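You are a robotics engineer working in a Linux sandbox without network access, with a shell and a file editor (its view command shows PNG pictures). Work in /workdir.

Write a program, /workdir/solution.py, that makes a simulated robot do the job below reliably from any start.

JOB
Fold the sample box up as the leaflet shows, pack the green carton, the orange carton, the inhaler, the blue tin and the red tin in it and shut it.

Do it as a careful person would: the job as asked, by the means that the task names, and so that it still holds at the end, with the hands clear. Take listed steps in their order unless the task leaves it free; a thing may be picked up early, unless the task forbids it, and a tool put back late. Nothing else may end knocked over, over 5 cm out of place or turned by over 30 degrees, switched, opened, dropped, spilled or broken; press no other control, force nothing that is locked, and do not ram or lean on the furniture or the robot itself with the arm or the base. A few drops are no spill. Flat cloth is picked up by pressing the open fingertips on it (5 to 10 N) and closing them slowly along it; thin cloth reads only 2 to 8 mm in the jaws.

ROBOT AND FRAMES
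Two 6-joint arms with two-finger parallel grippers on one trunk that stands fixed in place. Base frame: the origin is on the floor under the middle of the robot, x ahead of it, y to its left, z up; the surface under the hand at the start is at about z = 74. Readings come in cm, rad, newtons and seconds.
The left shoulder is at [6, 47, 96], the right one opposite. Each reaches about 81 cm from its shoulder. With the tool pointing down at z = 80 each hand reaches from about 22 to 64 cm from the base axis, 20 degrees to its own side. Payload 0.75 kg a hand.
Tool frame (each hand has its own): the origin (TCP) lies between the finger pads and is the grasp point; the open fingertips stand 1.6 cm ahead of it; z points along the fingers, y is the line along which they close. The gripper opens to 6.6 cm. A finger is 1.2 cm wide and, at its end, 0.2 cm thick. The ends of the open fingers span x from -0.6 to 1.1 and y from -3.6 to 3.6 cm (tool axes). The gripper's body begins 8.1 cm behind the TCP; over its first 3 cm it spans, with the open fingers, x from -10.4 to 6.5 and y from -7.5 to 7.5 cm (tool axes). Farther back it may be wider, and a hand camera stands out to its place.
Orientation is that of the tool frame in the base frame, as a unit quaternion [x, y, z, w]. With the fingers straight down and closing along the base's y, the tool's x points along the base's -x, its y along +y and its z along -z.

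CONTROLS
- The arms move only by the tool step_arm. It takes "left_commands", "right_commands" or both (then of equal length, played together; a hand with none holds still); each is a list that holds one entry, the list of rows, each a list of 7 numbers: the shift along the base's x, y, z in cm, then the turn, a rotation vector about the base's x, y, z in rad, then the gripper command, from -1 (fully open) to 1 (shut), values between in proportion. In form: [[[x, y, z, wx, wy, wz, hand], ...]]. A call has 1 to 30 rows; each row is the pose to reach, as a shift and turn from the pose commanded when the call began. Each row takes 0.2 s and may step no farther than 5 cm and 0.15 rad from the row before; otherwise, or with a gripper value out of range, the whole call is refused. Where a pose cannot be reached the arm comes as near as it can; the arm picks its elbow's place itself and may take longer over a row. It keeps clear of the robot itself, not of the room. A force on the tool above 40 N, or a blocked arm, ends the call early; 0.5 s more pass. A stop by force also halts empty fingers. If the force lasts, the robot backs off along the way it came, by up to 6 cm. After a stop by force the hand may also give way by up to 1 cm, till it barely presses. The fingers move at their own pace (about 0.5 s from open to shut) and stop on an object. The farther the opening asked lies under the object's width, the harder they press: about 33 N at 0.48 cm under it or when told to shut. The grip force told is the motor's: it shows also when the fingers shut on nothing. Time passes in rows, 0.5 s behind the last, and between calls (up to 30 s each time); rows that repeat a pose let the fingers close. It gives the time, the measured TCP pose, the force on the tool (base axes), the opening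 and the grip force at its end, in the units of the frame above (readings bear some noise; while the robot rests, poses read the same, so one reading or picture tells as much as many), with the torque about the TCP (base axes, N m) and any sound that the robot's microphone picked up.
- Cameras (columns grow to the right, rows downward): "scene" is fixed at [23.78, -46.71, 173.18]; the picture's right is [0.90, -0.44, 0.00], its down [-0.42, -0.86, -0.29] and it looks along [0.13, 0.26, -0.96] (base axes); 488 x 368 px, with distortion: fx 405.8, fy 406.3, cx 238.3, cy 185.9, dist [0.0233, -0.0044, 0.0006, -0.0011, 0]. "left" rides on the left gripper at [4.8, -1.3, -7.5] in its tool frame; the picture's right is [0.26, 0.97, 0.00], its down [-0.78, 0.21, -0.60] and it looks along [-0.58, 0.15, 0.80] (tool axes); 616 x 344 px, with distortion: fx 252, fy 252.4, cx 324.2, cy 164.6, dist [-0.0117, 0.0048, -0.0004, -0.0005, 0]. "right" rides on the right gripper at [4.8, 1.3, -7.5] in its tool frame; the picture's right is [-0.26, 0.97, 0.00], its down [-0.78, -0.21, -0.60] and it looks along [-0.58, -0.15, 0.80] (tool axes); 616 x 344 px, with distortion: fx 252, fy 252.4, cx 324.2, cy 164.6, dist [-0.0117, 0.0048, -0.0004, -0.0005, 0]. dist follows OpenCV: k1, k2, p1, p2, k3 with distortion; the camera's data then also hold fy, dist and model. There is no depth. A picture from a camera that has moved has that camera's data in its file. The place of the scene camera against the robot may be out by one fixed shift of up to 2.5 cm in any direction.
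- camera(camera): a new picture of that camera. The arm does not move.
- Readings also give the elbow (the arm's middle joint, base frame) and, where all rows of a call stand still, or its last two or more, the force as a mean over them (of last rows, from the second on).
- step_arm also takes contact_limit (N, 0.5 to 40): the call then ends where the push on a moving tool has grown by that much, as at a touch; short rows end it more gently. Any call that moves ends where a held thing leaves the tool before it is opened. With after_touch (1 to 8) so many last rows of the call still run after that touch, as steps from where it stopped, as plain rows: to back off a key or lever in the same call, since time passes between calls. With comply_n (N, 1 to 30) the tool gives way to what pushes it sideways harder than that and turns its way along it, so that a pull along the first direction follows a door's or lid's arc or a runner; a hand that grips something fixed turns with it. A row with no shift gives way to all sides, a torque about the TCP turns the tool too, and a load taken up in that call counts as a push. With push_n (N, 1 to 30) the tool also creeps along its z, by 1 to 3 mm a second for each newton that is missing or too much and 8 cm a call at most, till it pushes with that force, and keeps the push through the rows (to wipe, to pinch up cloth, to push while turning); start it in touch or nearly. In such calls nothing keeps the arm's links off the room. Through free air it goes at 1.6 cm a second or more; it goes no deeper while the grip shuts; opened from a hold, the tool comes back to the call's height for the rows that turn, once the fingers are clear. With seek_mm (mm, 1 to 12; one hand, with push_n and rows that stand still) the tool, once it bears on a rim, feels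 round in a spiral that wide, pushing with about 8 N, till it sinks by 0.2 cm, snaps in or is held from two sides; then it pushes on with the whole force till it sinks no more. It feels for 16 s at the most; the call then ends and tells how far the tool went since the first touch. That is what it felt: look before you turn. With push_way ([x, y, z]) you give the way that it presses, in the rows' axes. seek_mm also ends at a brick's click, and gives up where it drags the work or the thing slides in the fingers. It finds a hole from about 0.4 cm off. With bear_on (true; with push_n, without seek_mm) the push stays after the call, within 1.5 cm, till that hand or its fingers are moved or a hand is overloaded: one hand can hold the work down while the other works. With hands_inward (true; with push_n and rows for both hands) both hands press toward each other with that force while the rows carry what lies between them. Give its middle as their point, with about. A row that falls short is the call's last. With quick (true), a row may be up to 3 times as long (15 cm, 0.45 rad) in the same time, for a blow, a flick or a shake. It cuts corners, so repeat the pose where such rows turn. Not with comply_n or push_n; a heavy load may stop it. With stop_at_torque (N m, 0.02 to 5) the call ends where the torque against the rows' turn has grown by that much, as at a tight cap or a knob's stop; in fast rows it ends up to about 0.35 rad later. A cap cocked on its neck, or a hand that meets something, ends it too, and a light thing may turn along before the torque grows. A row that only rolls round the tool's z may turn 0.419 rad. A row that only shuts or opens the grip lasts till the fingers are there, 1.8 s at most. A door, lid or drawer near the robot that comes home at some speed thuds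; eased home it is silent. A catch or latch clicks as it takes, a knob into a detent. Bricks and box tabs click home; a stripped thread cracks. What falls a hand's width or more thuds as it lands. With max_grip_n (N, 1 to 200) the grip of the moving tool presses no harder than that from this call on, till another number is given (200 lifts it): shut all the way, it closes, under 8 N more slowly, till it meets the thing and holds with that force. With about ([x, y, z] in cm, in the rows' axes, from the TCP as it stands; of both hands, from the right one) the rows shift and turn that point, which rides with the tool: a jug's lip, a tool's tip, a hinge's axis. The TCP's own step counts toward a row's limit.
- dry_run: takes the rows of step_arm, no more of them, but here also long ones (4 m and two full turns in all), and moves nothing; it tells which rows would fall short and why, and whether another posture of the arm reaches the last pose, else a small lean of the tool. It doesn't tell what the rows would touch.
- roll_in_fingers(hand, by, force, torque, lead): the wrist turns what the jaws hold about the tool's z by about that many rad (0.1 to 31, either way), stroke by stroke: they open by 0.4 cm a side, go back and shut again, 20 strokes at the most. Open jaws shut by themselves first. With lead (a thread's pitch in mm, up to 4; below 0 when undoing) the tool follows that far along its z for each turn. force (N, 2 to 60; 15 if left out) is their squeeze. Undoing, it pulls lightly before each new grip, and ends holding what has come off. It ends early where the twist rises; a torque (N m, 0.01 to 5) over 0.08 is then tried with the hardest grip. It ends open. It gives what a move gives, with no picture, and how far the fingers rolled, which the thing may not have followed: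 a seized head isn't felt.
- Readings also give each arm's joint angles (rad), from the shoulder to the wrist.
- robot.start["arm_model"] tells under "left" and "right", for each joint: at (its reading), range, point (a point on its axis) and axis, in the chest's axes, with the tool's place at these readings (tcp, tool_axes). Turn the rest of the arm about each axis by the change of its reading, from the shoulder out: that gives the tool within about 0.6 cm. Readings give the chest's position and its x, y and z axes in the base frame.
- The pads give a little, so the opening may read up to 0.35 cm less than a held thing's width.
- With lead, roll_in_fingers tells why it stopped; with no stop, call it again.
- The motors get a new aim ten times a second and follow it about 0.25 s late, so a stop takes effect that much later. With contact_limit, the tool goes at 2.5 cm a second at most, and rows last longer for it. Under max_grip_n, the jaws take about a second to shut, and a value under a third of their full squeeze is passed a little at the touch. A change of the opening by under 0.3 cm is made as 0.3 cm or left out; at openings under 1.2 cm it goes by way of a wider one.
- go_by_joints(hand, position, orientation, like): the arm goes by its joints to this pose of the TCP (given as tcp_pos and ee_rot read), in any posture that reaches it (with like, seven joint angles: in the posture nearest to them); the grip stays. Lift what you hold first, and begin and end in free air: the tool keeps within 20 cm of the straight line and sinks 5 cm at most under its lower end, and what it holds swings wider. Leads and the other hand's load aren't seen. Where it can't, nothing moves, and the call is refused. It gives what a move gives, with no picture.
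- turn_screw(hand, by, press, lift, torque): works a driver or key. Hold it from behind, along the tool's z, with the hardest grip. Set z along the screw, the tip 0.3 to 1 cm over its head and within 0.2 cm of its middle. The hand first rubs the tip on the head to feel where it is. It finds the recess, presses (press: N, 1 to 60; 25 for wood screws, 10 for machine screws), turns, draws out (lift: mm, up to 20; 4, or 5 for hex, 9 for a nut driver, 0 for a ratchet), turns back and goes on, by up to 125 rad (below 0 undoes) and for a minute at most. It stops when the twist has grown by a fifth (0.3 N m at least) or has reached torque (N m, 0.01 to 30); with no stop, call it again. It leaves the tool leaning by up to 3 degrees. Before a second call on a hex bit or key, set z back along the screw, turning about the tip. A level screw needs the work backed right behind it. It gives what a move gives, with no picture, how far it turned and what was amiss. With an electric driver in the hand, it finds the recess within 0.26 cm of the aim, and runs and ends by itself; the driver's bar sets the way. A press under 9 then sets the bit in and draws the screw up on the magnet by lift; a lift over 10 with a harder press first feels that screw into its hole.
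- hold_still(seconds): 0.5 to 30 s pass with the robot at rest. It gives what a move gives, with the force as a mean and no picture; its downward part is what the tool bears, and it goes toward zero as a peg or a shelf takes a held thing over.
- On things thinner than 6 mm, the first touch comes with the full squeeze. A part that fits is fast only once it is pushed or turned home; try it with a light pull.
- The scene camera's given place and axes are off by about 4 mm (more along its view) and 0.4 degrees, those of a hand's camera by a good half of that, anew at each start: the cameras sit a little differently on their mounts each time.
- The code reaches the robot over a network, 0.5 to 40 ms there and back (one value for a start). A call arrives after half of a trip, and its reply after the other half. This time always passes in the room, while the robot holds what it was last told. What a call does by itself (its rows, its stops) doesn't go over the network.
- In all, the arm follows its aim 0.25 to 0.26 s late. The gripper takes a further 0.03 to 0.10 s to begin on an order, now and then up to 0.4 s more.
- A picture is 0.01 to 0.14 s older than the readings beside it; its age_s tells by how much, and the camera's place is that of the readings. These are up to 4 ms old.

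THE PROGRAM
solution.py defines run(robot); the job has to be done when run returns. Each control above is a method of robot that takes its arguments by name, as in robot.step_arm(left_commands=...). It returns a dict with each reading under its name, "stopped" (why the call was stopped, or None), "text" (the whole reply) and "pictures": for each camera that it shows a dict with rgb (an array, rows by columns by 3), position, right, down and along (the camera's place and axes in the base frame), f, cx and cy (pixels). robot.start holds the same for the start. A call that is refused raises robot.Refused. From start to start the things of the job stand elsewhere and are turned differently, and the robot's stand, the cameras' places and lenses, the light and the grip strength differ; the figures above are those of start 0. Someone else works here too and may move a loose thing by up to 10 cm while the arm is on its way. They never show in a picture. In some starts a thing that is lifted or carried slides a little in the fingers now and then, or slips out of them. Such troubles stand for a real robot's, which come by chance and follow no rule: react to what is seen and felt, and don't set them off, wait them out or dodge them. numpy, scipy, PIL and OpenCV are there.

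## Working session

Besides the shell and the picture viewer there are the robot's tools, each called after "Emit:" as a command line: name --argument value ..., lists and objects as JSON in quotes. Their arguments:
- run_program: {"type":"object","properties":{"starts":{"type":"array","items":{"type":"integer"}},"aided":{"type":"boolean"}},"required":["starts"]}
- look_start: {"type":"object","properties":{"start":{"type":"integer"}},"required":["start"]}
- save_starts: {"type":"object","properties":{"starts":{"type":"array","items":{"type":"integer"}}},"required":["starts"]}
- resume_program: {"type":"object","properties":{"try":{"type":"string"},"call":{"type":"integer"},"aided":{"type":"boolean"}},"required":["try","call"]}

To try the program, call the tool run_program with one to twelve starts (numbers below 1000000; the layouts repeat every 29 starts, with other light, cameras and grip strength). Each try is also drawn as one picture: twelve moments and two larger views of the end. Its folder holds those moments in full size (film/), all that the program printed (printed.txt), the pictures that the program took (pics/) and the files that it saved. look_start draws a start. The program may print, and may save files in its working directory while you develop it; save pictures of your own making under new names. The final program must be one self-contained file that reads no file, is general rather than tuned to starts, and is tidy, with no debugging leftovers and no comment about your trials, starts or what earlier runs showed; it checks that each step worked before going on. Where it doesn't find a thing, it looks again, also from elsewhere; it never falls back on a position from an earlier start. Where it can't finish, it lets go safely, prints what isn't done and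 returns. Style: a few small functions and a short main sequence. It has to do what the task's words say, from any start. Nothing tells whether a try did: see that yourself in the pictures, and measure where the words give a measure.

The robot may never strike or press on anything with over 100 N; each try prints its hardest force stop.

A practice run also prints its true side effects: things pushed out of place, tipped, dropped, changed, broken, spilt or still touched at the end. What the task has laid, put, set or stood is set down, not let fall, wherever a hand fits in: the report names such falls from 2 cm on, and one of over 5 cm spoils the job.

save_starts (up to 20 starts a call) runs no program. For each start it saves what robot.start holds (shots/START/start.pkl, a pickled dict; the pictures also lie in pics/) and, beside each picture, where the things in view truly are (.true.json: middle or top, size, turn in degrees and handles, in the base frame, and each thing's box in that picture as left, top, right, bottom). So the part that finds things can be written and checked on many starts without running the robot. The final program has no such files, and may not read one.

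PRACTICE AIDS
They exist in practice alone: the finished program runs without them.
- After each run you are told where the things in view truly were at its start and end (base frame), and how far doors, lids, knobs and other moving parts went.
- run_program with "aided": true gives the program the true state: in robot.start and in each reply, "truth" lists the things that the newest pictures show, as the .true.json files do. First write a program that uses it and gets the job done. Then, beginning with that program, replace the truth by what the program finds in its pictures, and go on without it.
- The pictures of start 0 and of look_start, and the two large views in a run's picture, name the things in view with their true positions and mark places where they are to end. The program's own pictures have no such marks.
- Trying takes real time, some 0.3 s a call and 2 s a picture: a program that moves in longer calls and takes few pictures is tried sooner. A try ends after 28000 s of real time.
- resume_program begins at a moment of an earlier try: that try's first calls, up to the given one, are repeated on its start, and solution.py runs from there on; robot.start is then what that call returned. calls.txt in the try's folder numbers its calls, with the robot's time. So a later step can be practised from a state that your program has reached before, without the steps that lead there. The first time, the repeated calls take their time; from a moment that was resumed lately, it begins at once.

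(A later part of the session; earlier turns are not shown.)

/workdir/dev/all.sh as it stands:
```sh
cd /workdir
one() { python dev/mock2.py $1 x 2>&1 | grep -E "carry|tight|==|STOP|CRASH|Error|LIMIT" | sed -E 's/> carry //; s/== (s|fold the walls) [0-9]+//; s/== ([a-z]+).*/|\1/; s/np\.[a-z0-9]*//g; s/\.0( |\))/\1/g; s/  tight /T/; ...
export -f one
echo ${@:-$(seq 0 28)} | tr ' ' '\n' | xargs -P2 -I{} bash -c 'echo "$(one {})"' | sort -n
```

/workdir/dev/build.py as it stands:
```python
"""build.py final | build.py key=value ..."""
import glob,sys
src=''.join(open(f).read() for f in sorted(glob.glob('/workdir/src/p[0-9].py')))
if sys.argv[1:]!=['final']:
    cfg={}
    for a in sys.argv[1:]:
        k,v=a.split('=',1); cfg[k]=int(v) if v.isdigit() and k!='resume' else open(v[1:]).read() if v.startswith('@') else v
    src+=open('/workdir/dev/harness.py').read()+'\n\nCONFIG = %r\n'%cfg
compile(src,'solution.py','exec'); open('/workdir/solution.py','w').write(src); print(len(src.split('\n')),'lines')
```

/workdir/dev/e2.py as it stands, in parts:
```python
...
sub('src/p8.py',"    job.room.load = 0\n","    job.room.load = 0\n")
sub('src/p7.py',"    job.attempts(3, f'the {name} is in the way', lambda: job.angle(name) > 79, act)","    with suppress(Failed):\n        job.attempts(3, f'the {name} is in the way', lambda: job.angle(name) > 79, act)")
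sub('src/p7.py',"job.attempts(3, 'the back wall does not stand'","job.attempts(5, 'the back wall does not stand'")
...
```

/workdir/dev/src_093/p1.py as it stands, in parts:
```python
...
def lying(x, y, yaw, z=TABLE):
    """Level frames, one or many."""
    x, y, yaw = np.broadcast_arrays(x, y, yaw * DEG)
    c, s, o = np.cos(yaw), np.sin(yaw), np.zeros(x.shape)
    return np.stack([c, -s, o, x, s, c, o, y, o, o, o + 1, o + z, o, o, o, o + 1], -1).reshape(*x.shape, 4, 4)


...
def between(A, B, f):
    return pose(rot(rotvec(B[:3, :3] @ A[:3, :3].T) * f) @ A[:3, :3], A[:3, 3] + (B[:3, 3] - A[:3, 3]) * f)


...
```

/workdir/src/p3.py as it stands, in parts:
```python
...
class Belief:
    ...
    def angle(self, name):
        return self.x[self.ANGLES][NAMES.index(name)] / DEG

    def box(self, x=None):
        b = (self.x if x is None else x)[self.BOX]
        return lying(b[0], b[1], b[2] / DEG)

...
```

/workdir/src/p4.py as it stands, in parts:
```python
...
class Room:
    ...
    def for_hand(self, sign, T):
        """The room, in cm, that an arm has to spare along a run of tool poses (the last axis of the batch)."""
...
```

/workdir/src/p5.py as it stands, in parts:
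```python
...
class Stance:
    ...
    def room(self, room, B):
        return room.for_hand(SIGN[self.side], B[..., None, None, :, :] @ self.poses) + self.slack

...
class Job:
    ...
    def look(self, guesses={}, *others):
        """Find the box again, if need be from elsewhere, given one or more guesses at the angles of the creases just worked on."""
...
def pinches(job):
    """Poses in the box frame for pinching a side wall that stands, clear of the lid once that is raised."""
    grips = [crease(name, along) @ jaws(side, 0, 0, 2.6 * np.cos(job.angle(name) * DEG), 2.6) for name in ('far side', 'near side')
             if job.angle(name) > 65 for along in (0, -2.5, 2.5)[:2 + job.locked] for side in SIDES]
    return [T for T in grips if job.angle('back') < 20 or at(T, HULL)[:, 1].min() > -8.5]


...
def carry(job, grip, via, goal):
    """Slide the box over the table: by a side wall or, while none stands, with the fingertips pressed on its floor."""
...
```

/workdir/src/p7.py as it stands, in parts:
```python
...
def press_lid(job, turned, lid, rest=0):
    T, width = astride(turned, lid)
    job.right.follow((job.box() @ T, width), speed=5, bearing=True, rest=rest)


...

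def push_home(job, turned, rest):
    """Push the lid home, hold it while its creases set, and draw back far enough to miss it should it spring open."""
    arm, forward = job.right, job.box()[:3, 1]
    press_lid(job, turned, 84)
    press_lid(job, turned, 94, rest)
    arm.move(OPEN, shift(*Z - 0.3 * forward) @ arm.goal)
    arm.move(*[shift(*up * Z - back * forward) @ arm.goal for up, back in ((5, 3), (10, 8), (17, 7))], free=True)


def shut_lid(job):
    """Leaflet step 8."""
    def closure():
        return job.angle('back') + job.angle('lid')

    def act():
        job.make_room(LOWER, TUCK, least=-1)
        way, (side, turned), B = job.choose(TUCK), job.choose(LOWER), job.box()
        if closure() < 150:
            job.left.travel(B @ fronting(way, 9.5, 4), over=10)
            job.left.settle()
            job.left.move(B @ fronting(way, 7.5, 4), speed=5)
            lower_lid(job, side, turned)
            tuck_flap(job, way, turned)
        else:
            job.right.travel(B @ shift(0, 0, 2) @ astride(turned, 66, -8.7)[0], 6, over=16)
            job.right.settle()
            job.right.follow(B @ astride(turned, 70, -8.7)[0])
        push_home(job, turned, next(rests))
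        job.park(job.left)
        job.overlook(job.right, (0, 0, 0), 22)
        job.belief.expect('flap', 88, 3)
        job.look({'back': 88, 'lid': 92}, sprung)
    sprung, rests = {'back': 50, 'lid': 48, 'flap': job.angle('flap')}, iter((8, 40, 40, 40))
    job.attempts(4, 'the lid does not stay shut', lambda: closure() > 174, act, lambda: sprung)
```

View /workdir/runs/095_start211/film.png

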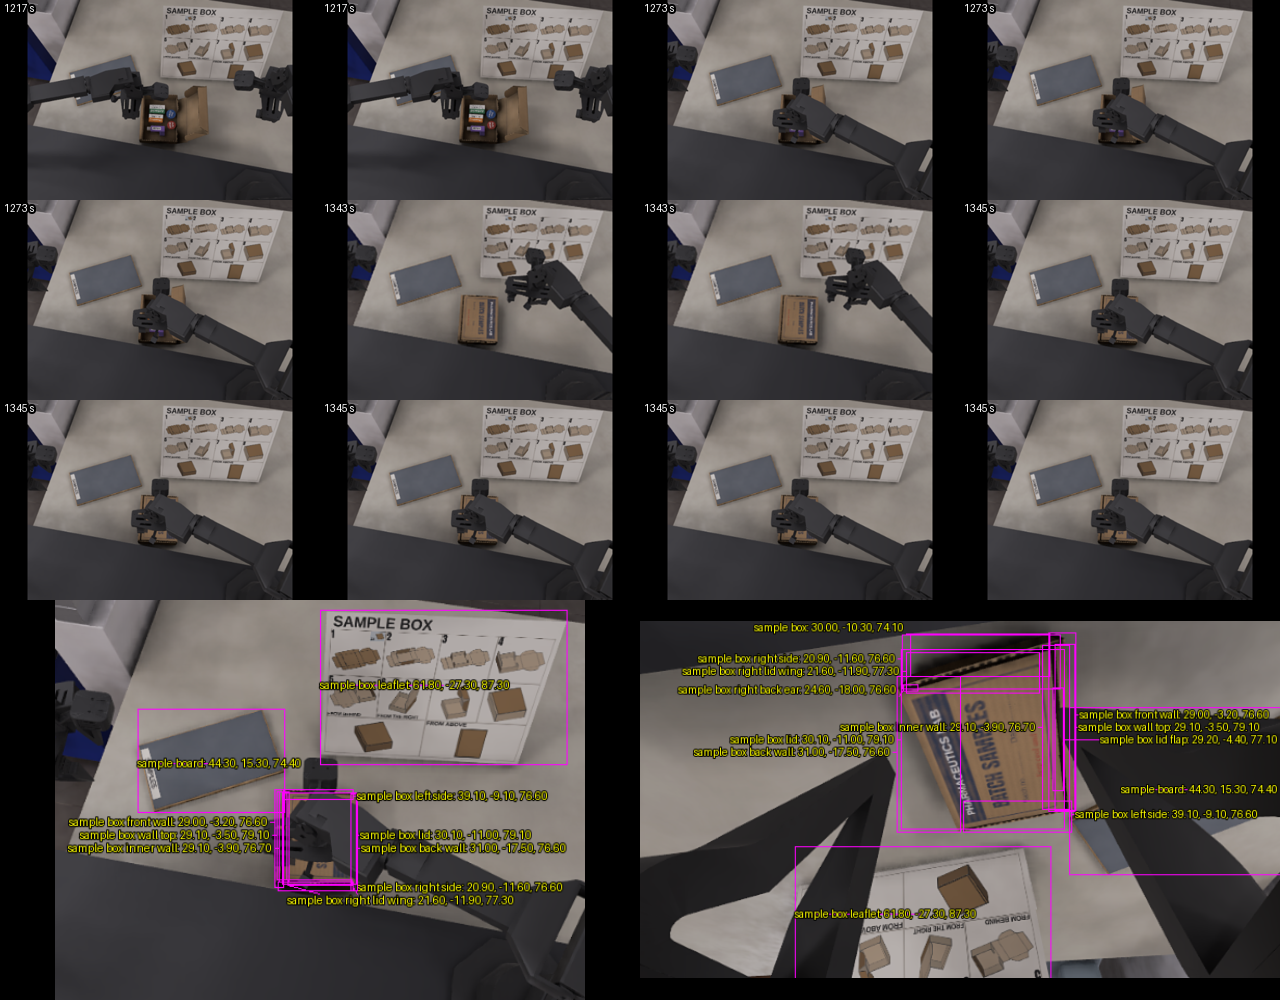

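```bash
cd /workdir && python - <<'E'
import re
s=open('src/p7.py').read()
s=s.replace("def push_home(job, turned, rest):","def push_home(job, turned):")
s=s.replace("    press_lid(job, turned, 94, rest)\n","    press_lid(job, turned, 94, rest=40)\n")
s=s.replace("push_home(job, turned, next(rests))","push_home(job, turned)")
s=s.replace("    sprung, rests = {'back': 50, 'lid': 48, 'flap': job.angle('flap')}, iter((8, 40, 40, 40))\n","    sprung = {'back': 50, 'lid': 48, 'flap': job.angle('flap')}\n")
open('src/p7.py','w').write(s)
E
cat > dev/patch1.txt <<'E'
B = lying(30.1, -11.6, -5.8)
best = None
for g in pinches(job):
    r = job.room.for_hand(1, np.array([job.box() @ g, B @ g]))
    if best is None or r > best[0]:
        best = (r, g)
carry(job, best[1], between(job.box(), B, 0.5), B)
job.look()
E
python dev/build.py resume=093_start211 first=6 patch=@dev/patch1.txt && tail -32 src/p7.py
```

```text
1984 lines
    press_lid(job, turned, 94, rest=40)
    arm.move(OPEN, shift(*Z - 0.3 * forward) @ arm.goal)
    arm.move(*[shift(*up * Z - back * forward) @ arm.goal for up, back in ((5, 3), (10, 8), (17, 7))], free=True)


def shut_lid(job):
    """Leaflet step 8."""
    def closure():
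        return job.angle('back') + job.angle('lid')

    def act():
        job.make_room(LOWER, TUCK, least=-1)
        way, (side, turned), B = job.choose(TUCK), job.choose(LOWER), job.box()
        if closure() < 150:
            job.left.travel(B @ fronting(way, 9.5, 4), over=10)
            job.left.settle()
            job.left.move(B @ fronting(way, 7.5, 4), speed=5)
            lower_lid(job, side, turned)
            tuck_flap(job, way, turned)
        else:
            job.right.travel(B @ shift(0, 0, 2) @ astride(turned, 66, -8.7)[0], 6, over=16)
            job.right.settle()
            job.right.follow(B @ astride(turned, 70, -8.7)[0])
        push_home(job, turned)
        job.park(job.left)
        job.overlook(job.right, (0, 0, 0), 22)
        job.belief.expect('flap', 88, 3)
        job.look({'back': 88, 'lid': 92}, sprung)
    sprung = {'back': 50, 'lid': 48, 'flap': job.angle('flap')}
    job.attempts(4, 'the lid does not stay shut', lambda: closure() > 174, act, lambda: sprung)
```

Emit:
resume_program --try "093_start211" --call 803 --aided true

```text
start 211: the program ran to its end; ended at 1305 s after 55 calls; force stops 0; side effects: none; picture: runs/096_start211/film.png
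truly, at the start (base frame, cm): sample box middle [32.9, -15.7, 74.1], turned 162.0 degrees; green carton middle [49.6, 5.9, 75.8], turned -151.0 degrees; sample box inside top [32.9, -15.9, 74.3], turned 162.0 degrees; orange carton middle [46.4, 11.7, 75.8], turned -151.0 degrees; inhaler middle [42.7, 17.4, 75.8], turned -151.0 degrees; blue tin middle [42.9, 25.3, 75.8], turned -151.0 degrees; red tin middle [36.5, 21.7, 75.8], turned -151.0 degrees; sample box front wall middle [36.0, -6.6, 74.1], turned to -0.0 degrees (shut 90.0, open 0.0); sample box wall top middle [36.9, -4.0, 74.1], turned to 0.0 degrees (shut 90.0, open 0.0); sample board middle [44.3, 15.3, 74.4], turned -151.0 degrees; sample box inner wall middle [37.8, -1.4, 74.1], turned to 0.0 degrees (shut 90.0, open 0.0); sample box right front ear middle [25.0, -2.8, 74.1], turned to -0.0 degrees (shut 90.0, open 0.0); sample box right side middle [21.9, -12.0, 74.1], turned to 0.0 degrees (shut 90.0, open 0.0); sample box left front ear middle [47.0, -10.2, 74.1], turned to -0.0 degrees (shut 90.0, open 0.0); sample box left side middle [44.0, -19.4, 74.1], turned to 0.0 degrees (shut 90.0, open 0.0); sample box back wall middle [29.9, -24.9, 74.1], turned to -0.0 degrees (shut 90.0, open 0.0)
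truly, at the end (base frame, cm): sample box middle [29.3, -11.8, 74.1], turned 173.0 degrees; sample box right lid wing middle [20.8, -11.1, 77.2], turned to 94.5 degrees (shut 90.0, open 0.0); sample box lid middle [29.3, -12.5, 79.1], turned to 92.4 degrees (shut 90.0, open 0.0); sample box right side middle [20.2, -10.7, 76.6], turned to 89.4 degrees (shut 90.0, open 0.0); sample box wall top middle [30.2, -4.9, 79.1], turned to 83.4 degrees (shut 90.0, open 0.0); sample box right back ear middle [22.2, -17.8, 76.6], turned to 89.4 degrees (shut 90.0, open 0.0); sample box lid flap middle [30.1, -5.8, 77.1], turned to 87.2 degrees (shut 90.0, open 0.0); sample box inner wall middle [30.1, -5.3, 76.7], turned to 95.8 degrees (shut 90.0, open 0.0); sample box back wall middle [28.5, -19.0, 76.6], turned to 87.4 degrees (shut 90.0, open 0.0); sample box front wall middle [30.2, -4.6, 76.6], turned to 89.4 degrees (shut 90.0, open 0.0); sample box left side middle [38.5, -12.8, 76.6], turned to 89.4 degrees (shut 90.0, open 0.0); sample board middle [44.3, 15.3, 74.4], turned -151.0 degrees
truly, parts that move: sample box front wall turns from 90 (shut) to 0 (open) degrees: -0 at the start, -0 to 89.5 on the way, 89.4 at the end; sample box wall top turns from 90 (shut) to 0 (open) degrees: 0 at the start, 0 to 83.4 on the way, 83.4 at the end; sample box inner wall turns from 90 (shut) to 0 (open) degrees: 0 at the start, 0 to 96.7 on the way, 95.8 at the end; sample box right front ear turns from 90 (shut) to 0 (open) degrees: -0 at the start, -0 to -0 on the way, -0 at the end; sample box right side turns from 90 (shut) to 0 (open) degrees: 0 at the start, 0 to 89.4 on the way, 89.4 at the end; sample box left front ear turns from 90 (shut) to 0 (open) degrees: -0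 at the start, -0 to -0 on the way, -0 at the end; sample box left side turns from 90 (shut) to 0 (open) degrees: 0 at the start, 0 to 89.4 on the way, 89.4 at the end; sample box back wall turns from 90 (shut) to 0 (open) degrees: -0 at the start, -0 to 90.5 on the way, 87.4 at the end
```

```bash
cd /workdir && cut -c1-220 runs/096_start211/log.txt; python dev/cl.py 096_start211 1250 1306 | cut -c1-200
```

```text
resumed 093_start211 0.0 1216.8 1216.8 6
> carry (30.1 -11.6 -5.8)
look 1231.8 (30.0 -11.7 -5.6) off (0.2 0.2 0.8) front=90 top=82 inner=97 back=41 lid=23 flap=81(-4) FS=89 FBE=85(+3) FW=90(+4) NS=89 NBE=90(-4) NW=94 | 0.00
== shut the lid 1232
> lower_lid 
> tuck_flap 
> push_home 
look 1305.1 (29.5 -11.5 -5.9) off (0.2 0.3 1.0) front=89 top=83 inner=96 back=87 lid=92(-6) flap=87 FS=89 FBE=89 FW=90(+4) NS=89 NBE=89(-4) NW=94 | 0.00
DONE 1305
cpu 6 mem 134
1250.7 r follow n4  (-0.2 -9.6 8.8) (0.1 -9.6 8.8) w0.29 g0 F(-1 -3 -6) [29.6 -12.4 -6.3 t0] front=90 top=82 inner=97 back=67 lid=28 flap=81 FS=89 FBE=85 FW=90 NS=89 NBE=90 NW=94 
1252.0 r follow n4  (-0.1 -5.4 8.6) (0.2 -5.4 8.6) w0.29 g0 F(-4 -6 3) [29.6 -12.4 -6.3 t0] back=90 lid=35 FBE=90 
1252.8 r follow n1  (-0.0 -5.4 8.6) (0.2 -5.4 8.6) w0.29 g0 F(-5 -6 3) [29.6 -12.4 -6.3 t0]  
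1253.7 r follow n2  (-0.1 -3.9 7.7) (0.2 -3.9 7.7) w0.29 g0 F(-5 -8 3) [29.7 -12.4 -6.3 t0] lid=55 
1254.5 r follow n1  (-0.2 -3.8 7.7) (0.1 -3.8 7.7) w0.29 g0 F(-2 -6 5) [29.7 -12.4 -6.3 t0]  
1258.8 r lower_li n18  (0.4 -9.2 5.4) (0.4 -3.5 8.2) w6.40 g0 F(4 5 1) [29.3 -12.3 -6.3 t0] front=89 top=83 inner=96 lid=54 
1260.6 r follow n3  (0.3 -7.9 4.2) (0.4 -3.2 7.4) w5.62 g1 F(1 2 4) [29.2 -12.4 -6.3 t0] front=90 lid=62 
1261.3 r follow n1  (0.4 -7.9 4.2) (0.4 -3.3 7.4) w5.62 g1 F(0 2 4) [29.2 -12.4 -6.3 t0]  
1262.5 r follow n2  (0.3 -7.6 4.0) (0.3 -3.6 7.2) w5.05 g1 F(1 -1 6) [29.3 -12.4 -6.3 t0]  
1264.4 l tuck_fla n7  (-3.0 7.5 10.1) (3.6 7.5 10.1) w6.60 g0 F(-5 6 3) [29.3 -12.4 -6.3 t0] front=89 
1265.4 l follow n2  (-3.0 6.2 9.0) (3.6 6.3 9.0) w6.59 g0 F(-6 7 3) [29.3 -12.4 -6.3 t0] flap=83 
1266.3 l follow n2  (-2.6 5.5 7.9) (4.0 5.6 7.9) w6.60 g0 F(-4 8 4) [29.3 -12.4 -6.3 t0] flap=105 
1267.1 l follow n1  (-2.8 5.4 7.9) (3.8 5.4 7.9) w6.60 g0 F(-3 5 4) [29.3 -12.4 -6.3 t0] flap=109 
1268.0 r follow n2  (0.3 -7.7 3.8) (0.3 -3.7 6.9) w5.03 g0 F(-4 -4 3) [29.3 -12.4 -6.3 t0] back=88 lid=68 
1268.8 r follow n1  (0.2 -7.7 3.8) (0.3 -3.7 6.9) w5.03 g1 F(-2 -4 0) [29.3 -12.4 -6.3 t0]  
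1269.5 l follow n1  (-3.1 5.6 7.0) (3.5 5.7 7.0) w6.60 g0 F(3 1 3) [29.3 -12.4 -6.3 t0] flap=104 
1270.3 l follow n1  (-3.1 5.8 6.8) (3.5 5.8 6.8) w6.60 g0 F(-0 1 4) [29.3 -12.4 -6.3 t0] back=89 
1271.2 r follow n2  (0.2 -7.6 3.8) (0.3 -3.4 6.5) w5.02 g0 F(0 -3 -2) [29.3 -12.4 -6.3 t0] back=90 lid=72 flap=105 
1272.0 r follow n1  (0.2 -7.6 3.8) (0.3 -3.4 6.4) w5.00 g0 F(-1 -4 -3) [29.3 -12.4 -6.3 t0] flap=104 
1272.7 l follow n1  (-3.1 6.0 6.2) (3.5 6.0 6.2) w6.60 g0 F(1 0 4) [29.3 -12.4 -6.3 t0] flap=103 
1273.5 l follow n1  (-3.0 6.0 5.9) (3.6 6.1 5.9) w6.60 g0 F(0 1 3) [29.3 -12.3 -6.3 t0] flap=102 
1274.4 r follow n2  (0.3 -7.6 4.0) (0.4 -3.2 6.3) w5.02 g0 F(-1 -4 -3) [29.3 -12.3 -6.3 t0] lid=75 
1275.3 l tuck_fla n2  (-3.0 7.2 7.5) (3.6 7.2 7.5) w6.60 g0 F(6 -7 -7) [29.2 -12.3 -6.3 t0] lid=74 flap=98 
1276.9 r follow n3  (0.3 -7.7 4.7) (0.3 -3.3 6.3) w4.70 g0 F(-5 -7 4) [29.4 -11.8 -6.9 t0]  
1277.6 r follow n1  (0.3 -7.7 4.6) (0.3 -3.3 6.2) w4.73 g1 F(-2 -4 5) [29.4 -11.8 -6.9 t0] lid=76 
1284.6 r follow n30  (0.3 -7.9 4.2) (0.3 -3.3 5.2) w4.72 g0 F(-3 -3 3) [29.4 -11.8 -6.9 t0] back=88 lid=92 flap=88 
1287.5 r follow n12  (0.4 -7.9 4.2) (0.3 -3.3 5.1) w4.72 g0 F(-2 -4 4) [29.4 -11.8 -6.9 t0]  
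1294.1 r follow n30  (0.3 -7.9 4.2) (0.3 -3.3 5.1) w4.74 g0 F(1 0 5) [29.4 -11.8 -6.9 t0] lid=93 flap=87 FBE=89 
1296.8 r follow n11  (0.4 -7.9 4.2) (0.4 -3.3 5.1) w4.73 g0 F(1 1 4) [29.3 -11.8 -6.9 t0] flap=86 
1298.3 r push_hom n2  (0.5 -9.7 4.9) (0.4 -3.2 6.2) w6.60 g0 F(5 7 -5) [29.3 -11.8 -6.9 t0] back=87 lid=92 flap=87 NBE=89 
1300.6 r push_hom n9  (0.6 -16.4 21.9) (0.5 -9.9 23.2) w6.60 g0 F(0 -0 -5) [29.3 -11.8 -6.9 t0]  
1303.4 l travel n11  (-6.7 35.2 22.5) (-0.4 37.0 22.2) w6.60 g0 F(7 -4 -0) [29.3 -11.8 -6.9 t0]  
1305.1 r travel n6  (-8.9 -3.9 20.3) (-9.0 2.7 20.4) w6.60 g0 F(-3 -8 -3) [29.3 -11.8 -6.9 t0]  
```

```bash
cd /workdir && python dev/build.py >/dev/null && timeout 400 bash dev/all.sh 0 3 8 12 | cut -c1-260
```

```text
0:  |lock (31 -14 -10) |crease (46 -16 -10) |raise (30 -12 -5) |pack |shut CRASH Traceback (most recent call last): TypeError: lk() takes from 1 to 2 positional arguments but 3 were given 
3:  (41 -27 15) |lock (38 -8 15) |crease |raise (31 -11 10) |pack |shut CRASH Traceback (most recent call last): TypeError: lk() takes from 1 to 2 positional arguments but 3 were given Lr press stroke Lr press bend_over 
8:  (40 -27 0) (35 -32 -10) (38 -21 0) |lock (32 -12 0) |crease (31 -8 25) |raise (31 -11 10) |pack |shut CRASH Traceback (most recent call last): TypeError: lk() takes from 1 to 2 positional arguments but 3 were given 
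12:  (39 -18 -10) (35 -16 -10) (38 -18 -10) |lock (34 -12 -10) |crease (41 -4 -5) |raise (30 -12 -5) |pack |shut CRASH Traceback (most recent call last): TypeError: lk() takes from 1 to 2 positional arguments but 3 were given 
```

```bash
cd /workdir && grep -n "def lk" -A6 dev/mock2.py | head -12; sed -i 's/def lk(\([a-z]*\), *\([a-z]*\)={})/def lk(\1, \2={}, *others)/' dev/mock2.py; timeout 400 bash dev/all.sh 0 3 8 12 | cut -c1-200; python dev/build.py final && python -m pyflakes solution.py 2>&1 | head; cp solution.py dev/final_097.py; rm -rf dev/src_097; cp -r src dev/src_097
```

```text
38:    def lk(job,guesses={}):
39-        for k,v in guesses.items(): job.belief.expect(k,v,1)
40-    G['_look']=lk; G['STEPS']=(('s',sv),)+G['STEPS'][1:]
41-G['run'](m); os.system('cat log.txt'); print(m.n,'calls')
0:  |lock (31 -14 -10) |crease (46 -16 -10) |raise (30 -12 -5) |pack |shut 
3:  (41 -27 15) |lock (38 -8 15) |crease |raise (31 -11 10) |pack |shut Lr press stroke Lr press bend_over 
8:  (40 -27 0) (35 -32 -10) (38 -21 0) |lock (32 -12 0) |crease (31 -8 25) |raise (31 -11 10) |pack |shut 
12:  (39 -18 -10) (35 -16 -10) (38 -18 -10) |lock (34 -12 -10) |crease (41 -4 -5) |raise (30 -12 -5) |pack |shut 
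1747 lines
python3.13: No module named pyflakes
```

Emit:
run_program --starts '[212,213,214,215,216,217,218,219,220,221,222,223]'

```text
start 212: the program ran to its end; ended at 1671 s after 1094 calls; force stops 2, the hardest at 40 N; side effects: none; picture: runs/097_start212/film.png
truly, at the start (base frame, cm): sample box middle [29.8, -22.2, 74.1], turned 166.0 degrees; green carton middle [43.6, 4.2, 75.8], turned -169.0 degrees; sample box inside top [29.8, -22.3, 74.3], turned 166.0 degrees; orange carton middle [42.3, 10.7, 75.8], turned -169.0 degrees; inhaler middle [40.6, 17.3, 75.8], turned -169.0 degrees; blue tin middle [43.4, 24.8, 75.8], turned -169.0 degrees; red tin middle [36.1, 23.4, 75.8], turned -169.0 degrees; sample box left front ear middle [43.5, -15.6, 74.1], turned to -0.0 degrees (shut 90.0, open 0.0); sample box front wall middle [32.2, -12.8, 74.1], turned to -0.0 degrees (shut 90.0, open 0.0); sample box wall top middle [32.9, -10.1, 74.1], turned to -0.0 degrees (shut 90.0, open 0.0); sample box inner wall middle [33.6, -7.5, 74.1], turned to -0.0 degrees (shut 90.0, open 0.0); sample box left side middle [41.1, -25.0, 74.1], turned to 0.0 degrees (shut 90.0, open 0.0); sample board middle [41.5, 14.8, 74.4], turned -169.0 degrees; sample box left back ear middle [38.7, -34.3, 74.1], turned to 0.0 degrees (shut 90.0, open 0.0); sample box back wall middle [27.4, -31.5, 74.1], turned to -0.0 degrees (shut 90.0, open 0.0); sample box leaflet middle [64.5, -27.7, 87.3], turned -83.0 degrees
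truly, at the end (base frame, cm): sample box middle [30.1, -11.1, 74.1], turned -180.0 degrees; green carton middle [34.5, -9.8, 75.2], turned 91.0 degrees; sample box inside top [30.1, -11.3, 74.3], turned -180.0 degrees; orange carton middle [30.0, -9.5, 75.2], turned -90.0 degrees; inhaler middle [25.3, -10.0, 75.2], turned 91.0 degrees; blue tin middle [43.2, 24.7, 75.8], turned -176.0 degrees; red tin middle [36.2, 23.3, 75.8], turned -169.0 degrees; sample box lid flap middle [30.1, -27.7, 90.5], turned to 62.4 degrees (shut 90.0, open 0.0); sample box lid middle [30.1, -25.4, 83.1], turned to 18.5 degrees (shut 90.0, open 0.0); sample box left lid wing middle [38.8, -23.9, 84.3], turned to 90.3 degrees (shut 90.0, open 0.0); sample box right lid wing middle [21.4, -24.0, 84.3], turned to 92.0 degrees (shut 90.0, open 0.0); sample board middle [41.6, 14.8, 74.4], turned -169.0 degrees; sample box back wall middle [30.1, -20.1, 75.8], turned to 40.8 degrees (shut 90.0, open 0.0); sample box left back ear middle [36.5, -18.2, 76.6], turned to 85.0 degrees (shut 90.0, open 0.0); sample box right back ear middle [23.6, -17.9, 76.7], turned to 91.2 degrees (shut 90.0, open 0.0); sample box wall top middle [30.0, -4.3, 79.1], turned to 81.7 degrees (shut 90.0, open 0.0)
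truly, parts that move: sample box left front ear turns from 90 (shut) to 0 (open) degrees: -0 at the start, -21.3 to 135.7 on the way, 89.6 at the end; sample box front wall turns from 90 (shut) to 0 (open) degrees: -0 at the start, -6.2 to 100 on the way, 89.5 at the end; sample box wall top turns from 90 (shut) to 0 (open) degrees: -0 at the start, -0.1 to 143.3 on the way, 81.7 at the end; sample box inner wall turns from 90 (shut) to 0 (open) degrees: -0 at the start, -1.3 to 107.5 on the way, 97.4 at the end; sample box left side turns from 90 (shut) to 0 (open) degrees: 0 at the start, 0 to 144.1 on the way, 89 at the end; sample box left back ear turns from 90 (shut) to 0 (open) degrees: 0 at the start, -21.3 to 150.4 on the way, 85 at the end; sample box back wall turns from 90 (shut) to 0 (open) degrees: -0 at the start, -2 to 88.8 on the way, 40.8 at the end; sample box left lid wing turns from 90 (shut) to 0 (open) degrees: 0 at the start, 0 to 172 on the way, 90.3 at the end
Stopped, as the blue tin is not in the box. Not done: pack the samples, shut the lid

start 213: the program ran to its end; ended at 1377 s after 894 calls; force stops 0; side effects: none; picture: runs/097_start213/film.png
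truly, at the start (base frame, cm): sample box middle [36.2, -8.1, 74.1], turned -165.0 degrees; green carton middle [54.3, 15.2, 75.8], turned -129.0 degrees; sample box inside top [36.3, -8.2, 74.3], turned -165.0 degrees; orange carton middle [49.2, 19.4, 75.8], turned -129.0 degrees; inhaler middle [43.7, 23.4, 75.8], turned -129.0 degrees; blue tin middle [41.1, 30.9, 75.8], turned -129.0 degrees; red tin middle [36.4, 25.2, 75.8], turned -129.0 degrees; sample box front wall middle [33.8, 1.3, 74.1], turned to -0.0 degrees (shut 90.0, open 0.0); sample box wall top middle [33.1, 4.0, 74.1], turned to -0.0 degrees (shut 90.0, open 0.0); sample box inner wall middle [32.4, 6.6, 74.1], turned to 0.0 degrees (shut 90.0, open 0.0); sample box left front ear middle [45.0, 4.3, 74.1], turned to -0.0 degrees (shut 90.0, open 0.0); sample box left side middle [47.5, -5.1, 74.1], turned to 0.0 degrees (shut 90.0, open 0.0); sample box right side middle [25.0, -11.0, 74.1], turned to 0.0 degrees (shut 90.0, open 0.0); sample board middle [46.0, 22.1, 74.4], turned -129.0 degrees; sample box back wall middle [38.7, -17.4, 74.1], turned to -0.0 degrees (shut 90.0, open 0.0); sample box left back ear middle [49.9, -14.4, 74.1], turned to 0.0 degrees (shut 90.0, open 0.0)
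truly, at the end (base frame, cm): sample box middle [30.5, -11.5, 74.1], turned 178.0 degrees; green carton middle [34.8, -10.9, 75.2], turned 89.0 degrees; sample box inside top [30.5, -11.7, 74.3], turned 178.0 degrees; orange carton middle [30.4, -9.9, 75.2], turned -92.0 degrees; inhaler middle [25.3, -10.1, 75.2], turned 88.0 degrees; blue tin middle [40.3, 30.2, 75.8], turned -132.0 degrees; red tin middle [36.5, 25.2, 75.8], turned -129.0 degrees; sample box lid flap middle [30.0, -26.8, 90.8], turned to 68.7 degrees (shut 90.0, open 0.0); sample box lid middle [30.1, -25.3, 83.4], turned to 22.5 degrees (shut 90.0, open 0.0); sample box left lid wing middle [38.8, -24.0, 84.5], turned to 90.0 degrees (shut 90.0, open 0.0); sample box right lid wing middle [21.6, -23.5, 84.5], turned to 95.5 degrees (shut 90.0, open 0.0); sample board middle [46.1, 22.1, 74.4], turned -129.0 degrees; sample box back wall middle [30.2, -20.5, 75.8], turned to 41.5 degrees (shut 90.0, open 0.0); sample box left back ear middle [36.7, -18.8, 76.6], turned to 85.2 degrees (shut 90.0, open 0.0); sample box right back ear middle [23.8, -18.3, 76.7], turned to 86.5 degrees (shut 90.0, open 0.0); sample box wall top middle [30.7, -4.7, 79.1], turned to 83.3 degrees (shut 90.0, open 0.0)
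truly, parts that move: sample box front wall turns from 90 (shut) to 0 (open) degrees: -0 at the start, -5.3 to 93.6 on the way, 89.4 at the end; sample box wall top turns from 90 (shut) to 0 (open) degrees: -0 at the start, -0.1 to 143.4 on the way, 83.3 at the end; sample box inner wall turns from 90 (shut) to 0 (open) degrees: 0 at the start, -0.9 to 108.3 on the way, 95.8 at the end; sample box left front ear turns from 90 (shut) to 0 (open) degrees: -0 at the start, -21.9 to 119.5 on the way, 89.6 at the end; sample box left side turns from 90 (shut) to 0 (open) degrees: 0 at the start, 0 to 144.2 on the way, 88.9 at the end; sample box right side turns from 90 (shut) to 0 (open) degrees: 0 at the start, -0.1 to 137.4 on the way, 88.8 at the end; sample box back wall turns from 90 (shut) to 0 (open) degrees: -0 at the start, -5.4 to 88 on the way, 41.5 at the end; sample box left back ear turns from 90 (shut) to 0 (open) degrees: 0 at the start, -21.9 to 153.1 on the way, 85.2 at the end
Stopped, as the blue tin is not in the box. Not done: pack the samples, shut the lid

start 214: the program ran to its end; ended at 1209 s after 822 calls; force stops 0; side effects: none; picture: runs/097_start214/film.png
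truly, at the start (base frame, cm): sample box middle [34.5, -22.2, 74.1], turned 173.0 degrees; green carton middle [36.8, 26.6, 75.8], turned 10.0 degrees; sample box inside top [34.5, -22.4, 74.3], turned 173.0 degrees; orange carton middle [37.9, 20.1, 75.8], turned 10.0 degrees; inhaler middle [39.5, 13.5, 75.8], turned 10.0 degrees; blue tin middle [36.6, 6.1, 75.8], turned 10.0 degrees; red tin middle [43.9, 7.3, 75.8], turned 10.0 degrees; sample box front wall middle [35.7, -12.7, 74.1], turned to -0.0 degrees (shut 90.0, open 0.0); sample box wall top middle [36.0, -9.9, 74.1], turned to -0.0 degrees (shut 90.0, open 0.0); sample box inner wall middle [36.3, -7.2, 74.1], turned to 0.0 degrees (shut 90.0, open 0.0); sample box right front ear middle [24.2, -11.1, 74.1], turned to -0.0 degrees (shut 90.0, open 0.0); sample box right side middle [23.0, -20.8, 74.1], turned to 0.0 degrees (shut 90.0, open 0.0); sample box left front ear middle [47.2, -14.0, 74.1], turned to -0.0 degrees (shut 90.0, open 0.0); sample box left side middle [46.0, -23.6, 74.1], turned to 0.0 degrees (shut 90.0, open 0.0); sample box back wall middle [33.3, -31.8, 74.1], turned to -0.0 degrees (shut 90.0, open 0.0); sample box right back ear middle [21.8, -30.3, 74.1], turned to 0.0 degrees (shut 90.0, open 0.0)
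truly, at the end (base frame, cm): sample box middle [29.8, -10.2, 74.1], turned 175.0 degrees; sample box right lid wing middle [21.2, -9.9, 77.1], turned to 92.2 degrees (shut 90.0, open 0.0); sample box lid middle [29.8, -10.9, 79.0], turned to 93.3 degrees (shut 90.0, open 0.0); sample box right side middle [20.7, -9.5, 76.6], turned to 89.4 degrees (shut 90.0, open 0.0); sample box wall top middle [30.4, -3.4, 79.1], turned to 84.1 degrees (shut 90.0, open 0.0); sample box lid flap middle [30.3, -4.2, 76.9], turned to 86.4 degrees (shut 90.0, open 0.0); sample box inner wall middle [30.3, -3.8, 76.7], turned to 95.0 degrees (shut 90.0, open 0.0); sample box back wall middle [29.2, -17.5, 76.6], turned to 87.5 degrees (shut 90.0, open 0.0); sample box front wall middle [30.4, -3.1, 76.6], turned to 89.4 degrees (shut 90.0, open 0.0); sample box left side middle [39.0, -11.0, 76.6], turned to 89.4 degrees (shut 90.0, open 0.0); sample board middle [38.7, 15.9, 74.4], turned 10.0 degrees
truly, parts that move: sample box front wall turns from 90 (shut) to 0 (open) degrees: -0 at the start, -3.9 to 97.5 on the way, 89.4 at the end; sample box wall top turns from 90 (shut) to 0 (open) degrees: -0 at the start, -0 to 144.7 on the way, 84.1 at the end; sample box inner wall turns from 90 (shut) to 0 (open) degrees: 0 at the start, -0.9 to 108.1 on the way, 95 at the end; sample box right front ear turns from 90 (shut) to 0 (open) degrees: -0 at the start, -9.1 to 137.8 on the way, 89.6 at the end; sample box right side turns from 90 (shut) to 0 (open) degrees: 0 at the start, 0 to 139.2 on the way, 89.4 at the end; sample box left front ear turns from 90 (shut) to 0 (open) degrees: -0 at the start, -27.4 to 127.9 on the way, 89.6 at the end; sample box left side turns from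 90 (shut) to 0 (open) degrees: 0 at the start, 0 to 146.1 on the way, 89.4 at the end; sample box back wall turns from 90 (shut) to 0 (open) degrees: -0 at the start, -1.3 to 90.5 on the way, 87.5 at the end

start 215: the program ran to its end; ended at 1318 s after 872 calls; force stops 1, the hardest at 40 N; side effects: none; picture: runs/097_start215/film.png
truly, at the start (base frame, cm): sample box middle [33.2, -6.6, 74.1], turned 165.0 degrees; green carton middle [46.0, 37.3, 75.8], turned -13.0 degrees; sample box inside top [33.2, -6.8, 74.3], turned 165.0 degrees; orange carton middle [44.5, 30.9, 75.8], turned -13.0 degrees; inhaler middle [43.5, 24.2, 75.8], turned -13.0 degrees; blue tin middle [37.9, 18.4, 75.8], turned -13.0 degrees; red tin middle [45.1, 16.8, 75.8], turned -13.0 degrees; sample board middle [43.6, 26.8, 74.4], turned -13.0 degrees; sample box front wall middle [35.7, 2.7, 74.1], turned to -0.0 degrees (shut 90.0, open 0.0); sample box wall top middle [36.4, 5.4, 74.1], turned to -0.0 degrees (shut 90.0, open 0.0); sample box left side middle [44.5, -9.5, 74.1], turned to 0.0 degrees (shut 90.0, open 0.0); sample box inner wall middle [37.0, 8.1, 74.1], turned to 0.0 degrees (shut 90.0, open 0.0); sample box back wall middle [30.8, -15.9, 74.1], turned to -0.0 degrees (shut 90.0, open 0.0); sample box right side middle [22.0, -3.7, 74.1], turned to 0.0 degrees (shut 90.0, open 0.0); sample box left front ear middle [46.9, -0.1, 74.1], turned to -0.0 degrees (shut 90.0, open 0.0); sample box right front ear middle [24.5, 5.7, 74.1], turned to -0.0 degrees (shut 90.0, open 0.0)
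truly, at the end (base frame, cm): sample box middle [29.1, -10.5, 74.1], turned 174.0 degrees; sample box right lid wing middle [20.6, -10.1, 77.1], turned to 95.8 degrees (shut 90.0, open 0.0); sample box lid middle [29.1, -11.2, 78.9], turned to 93.8 degrees (shut 90.0, open 0.0); sample box right side middle [20.0, -9.6, 76.6], turned to 89.4 degrees (shut 90.0, open 0.0); sample box wall top middle [29.8, -3.7, 79.1], turned to 83.8 degrees (shut 90.0, open 0.0); sample box right back ear middle [22.1, -16.7, 76.6], turned to 89.4 degrees (shut 90.0, open 0.0); sample box lid flap middle [29.7, -4.5, 76.7], turned to 85.9 degrees (shut 90.0, open 0.0); sample box inner wall middle [29.8, -4.1, 76.7], turned to 95.3 degrees (shut 90.0, open 0.0); sample box back wall middle [28.4, -17.7, 76.6], turned to 87.5 degrees (shut 90.0, open 0.0); sample box front wall middle [29.8, -3.4, 76.6], turned to 89.4 degrees (shut 90.0, open 0.0); sample box left side middle [38.3, -11.4, 76.6], turned to 89.4 degrees (shut 90.0, open 0.0); sample board middle [43.6, 26.8, 74.4], turned -13.0 degrees; sample box leaflet middle [61.2, -21.8, 87.3], turned -96.0 degrees
truly, parts that move: sample box front wall turns from 90 (shut) to 0 (open) degrees: -0 at the start, -6.2 to 94.2 on the way, 89.4 at the end; sample box wall top turns from 90 (shut) to 0 (open) degrees: -0 at the start, -0 to 147.7 on the way, 83.8 at the end; sample box left side turns from 90 (shut) to 0 (open) degrees: 0 at the start, 0 to 143.1 on the way, 89.4 at the end; sample box inner wall turns from 90 (shut) to 0 (open) degrees: 0 at the start, -1.4 to 108.7 on the way, 95.3 at the end; sample box back wall turns from 90 (shut) to 0 (open) degrees: -0 at the start, -5 to 90.5 on the way, 87.5 at the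 end; sample box right side turns from 90 (shut) to 0 (open) degrees: 0 at the start, 0 to 138.1 on the way, 89.4 at the end; sample box left front ear turns from 90 (shut) to 0 (open) degrees: -0 at the start, -18.2 to 116.8 on the way, 89.6 at the end; sample box right front ear turns from 90 (shut) to 0 (open) degrees: -0 at the start, -6.6 to 131.3 on the way, 89.6 at the end

start 216: the program ran to its end; ended at 1264 s after 838 calls; force stops 2, the hardest at 44 N; side effects: none; picture: runs/097_start216/film.png
truly, at the start (base frame, cm): sample box middle [32.0, -14.3, 74.1], turned -158.0 degrees; green carton middle [32.5, 17.4, 75.8], turned 128.0 degrees; sample box inside top [32.1, -14.5, 74.3], turned -158.0 degrees; orange carton middle [37.7, 21.5, 75.8], turned 128.0 degrees; inhaler middle [42.8, 26.1, 75.8], turned 128.0 degrees; blue tin middle [50.7, 27.0, 75.8], turned 128.0 degrees; red tin middle [46.1, 32.8, 75.8], turned 128.0 degrees; sample board middle [41.0, 24.1, 74.4], turned 128.0 degrees; sample box front wall middle [28.5, -5.4, 74.1], turned to -0.0 degrees (shut 90.0, open 0.0); sample box wall top middle [27.5, -2.8, 74.1], turned to -0.0 degrees (shut 90.0, open 0.0); sample box inner wall middle [26.5, -0.2, 74.1], turned to 0.0 degrees (shut 90.0, open 0.0); sample box right front ear middle [17.7, -9.5, 74.1], turned to -0.0 degrees (shut 90.0, open 0.0); sample box left front ear middle [39.2, -1.0, 74.1], turned to -0.0 degrees (shut 90.0, open 0.0); sample box right side middle [21.2, -18.6, 74.1], turned to 0.0 degrees (shut 90.0, open 0.0); sample box left side middle [42.8, -10.1, 74.1], turned to 0.0 degrees (shut 90.0, open 0.0); sample box back wall middle [35.6, -23.3, 74.1], turned to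 -0.0 degrees (shut 90.0, open 0.0)
truly, at the end (base frame, cm): sample box middle [30.2, -9.9, 74.1], turned -171.0 degrees; sample box right lid wing middle [21.7, -11.7, 77.1], turned to 91.3 degrees (shut 90.0, open 0.0); sample box lid middle [30.3, -10.6, 79.0], turned to 93.1 degrees (shut 90.0, open 0.0); sample box right side middle [21.2, -11.4, 76.6], turned to 89.3 degrees (shut 90.0, open 0.0); sample box wall top middle [29.1, -3.1, 79.1], turned to 87.7 degrees (shut 90.0, open 0.0); sample box lid flap middle [29.3, -3.9, 76.9], turned to 86.6 degrees (shut 90.0, open 0.0); sample box inner wall middle [29.2, -3.5, 76.7], turned to 91.4 degrees (shut 90.0, open 0.0); sample box back wall middle [31.4, -17.1, 76.6], turned to 87.4 degrees (shut 90.0, open 0.0); sample box front wall middle [29.1, -2.8, 76.6], turned to 89.4 degrees (shut 90.0, open 0.0); sample board middle [41.0, 24.1, 74.4], turned 128.0 degrees; sample box left side middle [39.3, -8.4, 76.6], turned to 89.3 degrees (shut 90.0, open 0.0); sample box leaflet middle [61.4, -17.6, 87.3], turned -84.0 degrees
truly, parts that move: sample box front wall turns from 90 (shut) to 0 (open) degrees: -0 at the start, -8.3 to 94.2 on the way, 89.4 at the end; sample box wall top turns from 90 (shut) to 0 (open) degrees: -0 at the start, -0 to 143.6 on the way, 87.7 at the end; sample box inner wall turns from 90 (shut) to 0 (open) degrees: 0 at the start, -1.3 to 109.2 on the way, 91.4 at the end; sample box right front ear turns from 90 (shut) to 0 (open) degrees: -0 at the start, -5.4 to 130.1 on the way, 89.6 at the end; sample box left front ear turns from 90 (shut) to 0 (open) degrees: -0 at the start, -14.8 to 112.4 on the way, 89.6 at the end; sample box right side turns from 90 (shut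) to 0 (open) degrees: 0 at the start, 0 to 137.1 on the way, 89.3 at the end; sample box left side turns from 90 (shut) to 0 (open) degrees: 0 at the start, 0 to 141.2 on the way, 89.3 at the end; sample box back wall turns from 90 (shut) to 0 (open) degrees: -0 at the start, -2.7 to 90.5 on the way, 87.4 at the end

start 217: the program ran to its end; ended at 1481 s after 1006 calls; force stops 3, the hardest at 44 N; side effects: none; picture: runs/097_start217/film.png
truly, at the start (base frame, cm): sample box middle [27.2, -24.1, 74.1], turned 171.0 degrees; green carton middle [54.6, 20.3, 75.8], turned -65.0 degrees; sample box inside top [27.2, -24.2, 74.3], turned 171.0 degrees; orange carton middle [48.6, 17.6, 75.8], turned -65.0 degrees; inhaler middle [42.6, 14.4, 75.8], turned -65.0 degrees; blue tin middle [34.7, 15.3, 75.8], turned -65.0 degrees; red tin middle [37.8, 8.6, 75.8], turned -65.0 degrees; sample box wall top middle [29.2, -11.8, 74.1], turned to -0.0 degrees (shut 90.0, open 0.0); sample box inner wall middle [29.7, -9.1, 74.1], turned to 0.0 degrees (shut 90.0, open 0.0); sample box front wall middle [28.8, -14.6, 74.1], turned to -0.0 degrees (shut 90.0, open 0.0); sample box left front ear middle [40.3, -16.3, 74.1], turned to -0.0 degrees (shut 90.0, open 0.0); sample box left side middle [38.7, -25.9, 74.1], turned to 0.0 degrees (shut 90.0, open 0.0); sample box right front ear middle [17.4, -12.6, 74.1], turned to -0.0 degrees (shut 90.0, open 0.0); sample box right side middle [15.8, -22.2, 74.1], turned to 0.0 degrees (shut 90.0, open 0.0); sample board middle [44.8, 15.8, 74.4], turned -65.0 degrees; sample box back wall middle [25.7, -33.6, 74.1], turned to -0.0 degrees (shut 90.0, open 0.0)
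truly, at the end (base frame, cm): sample box middle [31.0, -9.1, 74.1], turned -170.0 degrees; sample box right lid wing middle [22.5, -11.0, 77.4], turned to 90.9 degrees (shut 90.0, open 0.0); sample box lid middle [31.2, -9.9, 79.2], turned to 91.1 degrees (shut 90.0, open 0.0); sample box right side middle [22.0, -10.7, 76.6], turned to 89.0 degrees (shut 90.0, open 0.0); sample box wall top middle [29.8, -2.4, 79.1], turned to 85.2 degrees (shut 90.0, open 0.0); sample box lid flap middle [30.0, -3.2, 77.4], turned to 88.3 degrees (shut 90.0, open 0.0); sample box inner wall middle [29.9, -2.8, 76.7], turned to 94.0 degrees (shut 90.0, open 0.0); sample box back wall middle [32.3, -16.3, 76.6], turned to 87.3 degrees (shut 90.0, open 0.0); sample box front wall middle [29.8, -2.1, 76.6], turned to 89.4 degrees (shut 90.0, open 0.0); sample box left side middle [40.1, -7.6, 76.6], turned to 89.1 degrees (shut 90.0, open 0.0); sample board middle [44.8, 15.8, 74.4], turned -65.0 degrees; sample box leaflet middle [59.7, -31.1, 87.3], turned -81.0 degrees
truly, parts that move: sample box wall top turns from 90 (shut) to 0 (open) degrees: -0 at the start, -0 to 146.3 on the way, 85.2 at the end; sample box inner wall turns from 90 (shut) to 0 (open) degrees: 0 at the start, -0.9 to 108.5 on the way, 94 at the end; sample box front wall turns from 90 (shut) to 0 (open) degrees: -0 at the start, -4.9 to 95.7 on the way, 89.4 at the end; sample box left front ear turns from 90 (shut) to 0 (open) degrees: -0 at the start, -35.6 to 119.9 on the way, 89.6 at the end; sample box left side turns from 90 (shut) to 0 (open) degrees: 0 at the start, 0 to 148.5 on the way, 89.1 at the end; sample box right front ear turns from 90 (shut) to 0 (open) degrees: -0 at the start, -7.1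 to 129.1 on the way, 89.6 at the end; sample box right side turns from 90 (shut) to 0 (open) degrees: 0 at the start, 0 to 139.6 on the way, 89 at the end; sample box back wall turns from 90 (shut) to 0 (open) degrees: -0 at the start, -1.5 to 90.5 on the way, 87.3 at the end

start 218: the program ran to its end; ended at 1184 s after 811 calls; force stops 1, the hardest at 44 N; side effects: none; picture: runs/097_start218/film.png
truly, at the start (base frame, cm): sample box middle [29.1, -16.8, 74.1], turned -149.0 degrees; green carton middle [35.2, 14.5, 75.8], turned 93.0 degrees; sample box inside top [29.2, -16.9, 74.3], turned -149.0 degrees; orange carton middle [41.8, 14.9, 75.8], turned 93.0 degrees; inhaler middle [48.5, 15.8, 75.8], turned 93.0 degrees; blue tin middle [55.6, 12.0, 75.8], turned 93.0 degrees; red tin middle [55.1, 19.4, 75.8], turned 93.0 degrees; sample board middle [46.0, 15.1, 74.4], turned 93.0 degrees; sample box left front ear middle [34.0, -2.4, 74.1], turned to -0.0 degrees (shut 90.0, open 0.0); sample box left side middle [39.1, -10.7, 74.1], turned to 0.0 degrees (shut 90.0, open 0.0); sample box front wall middle [24.1, -8.6, 74.1], turned to -0.0 degrees (shut 90.0, open 0.0); sample box wall top middle [22.7, -6.2, 74.1], turned to -0.0 degrees (shut 90.0, open 0.0); sample box inner wall middle [21.2, -3.9, 74.1], turned to 0.0 degrees (shut 90.0, open 0.0); sample box left back ear middle [44.0, -18.9, 74.1], turned to 0.0 degrees (shut 90.0, open 0.0); sample box back wall middle [34.2, -25.0, 74.1], turned to -0.0 degrees (shut 90.0, open 0.0); sample box right side middle [19.2, -22.8, 74.1], turned to 0.0 degrees (shut 90.0, open 0.0)
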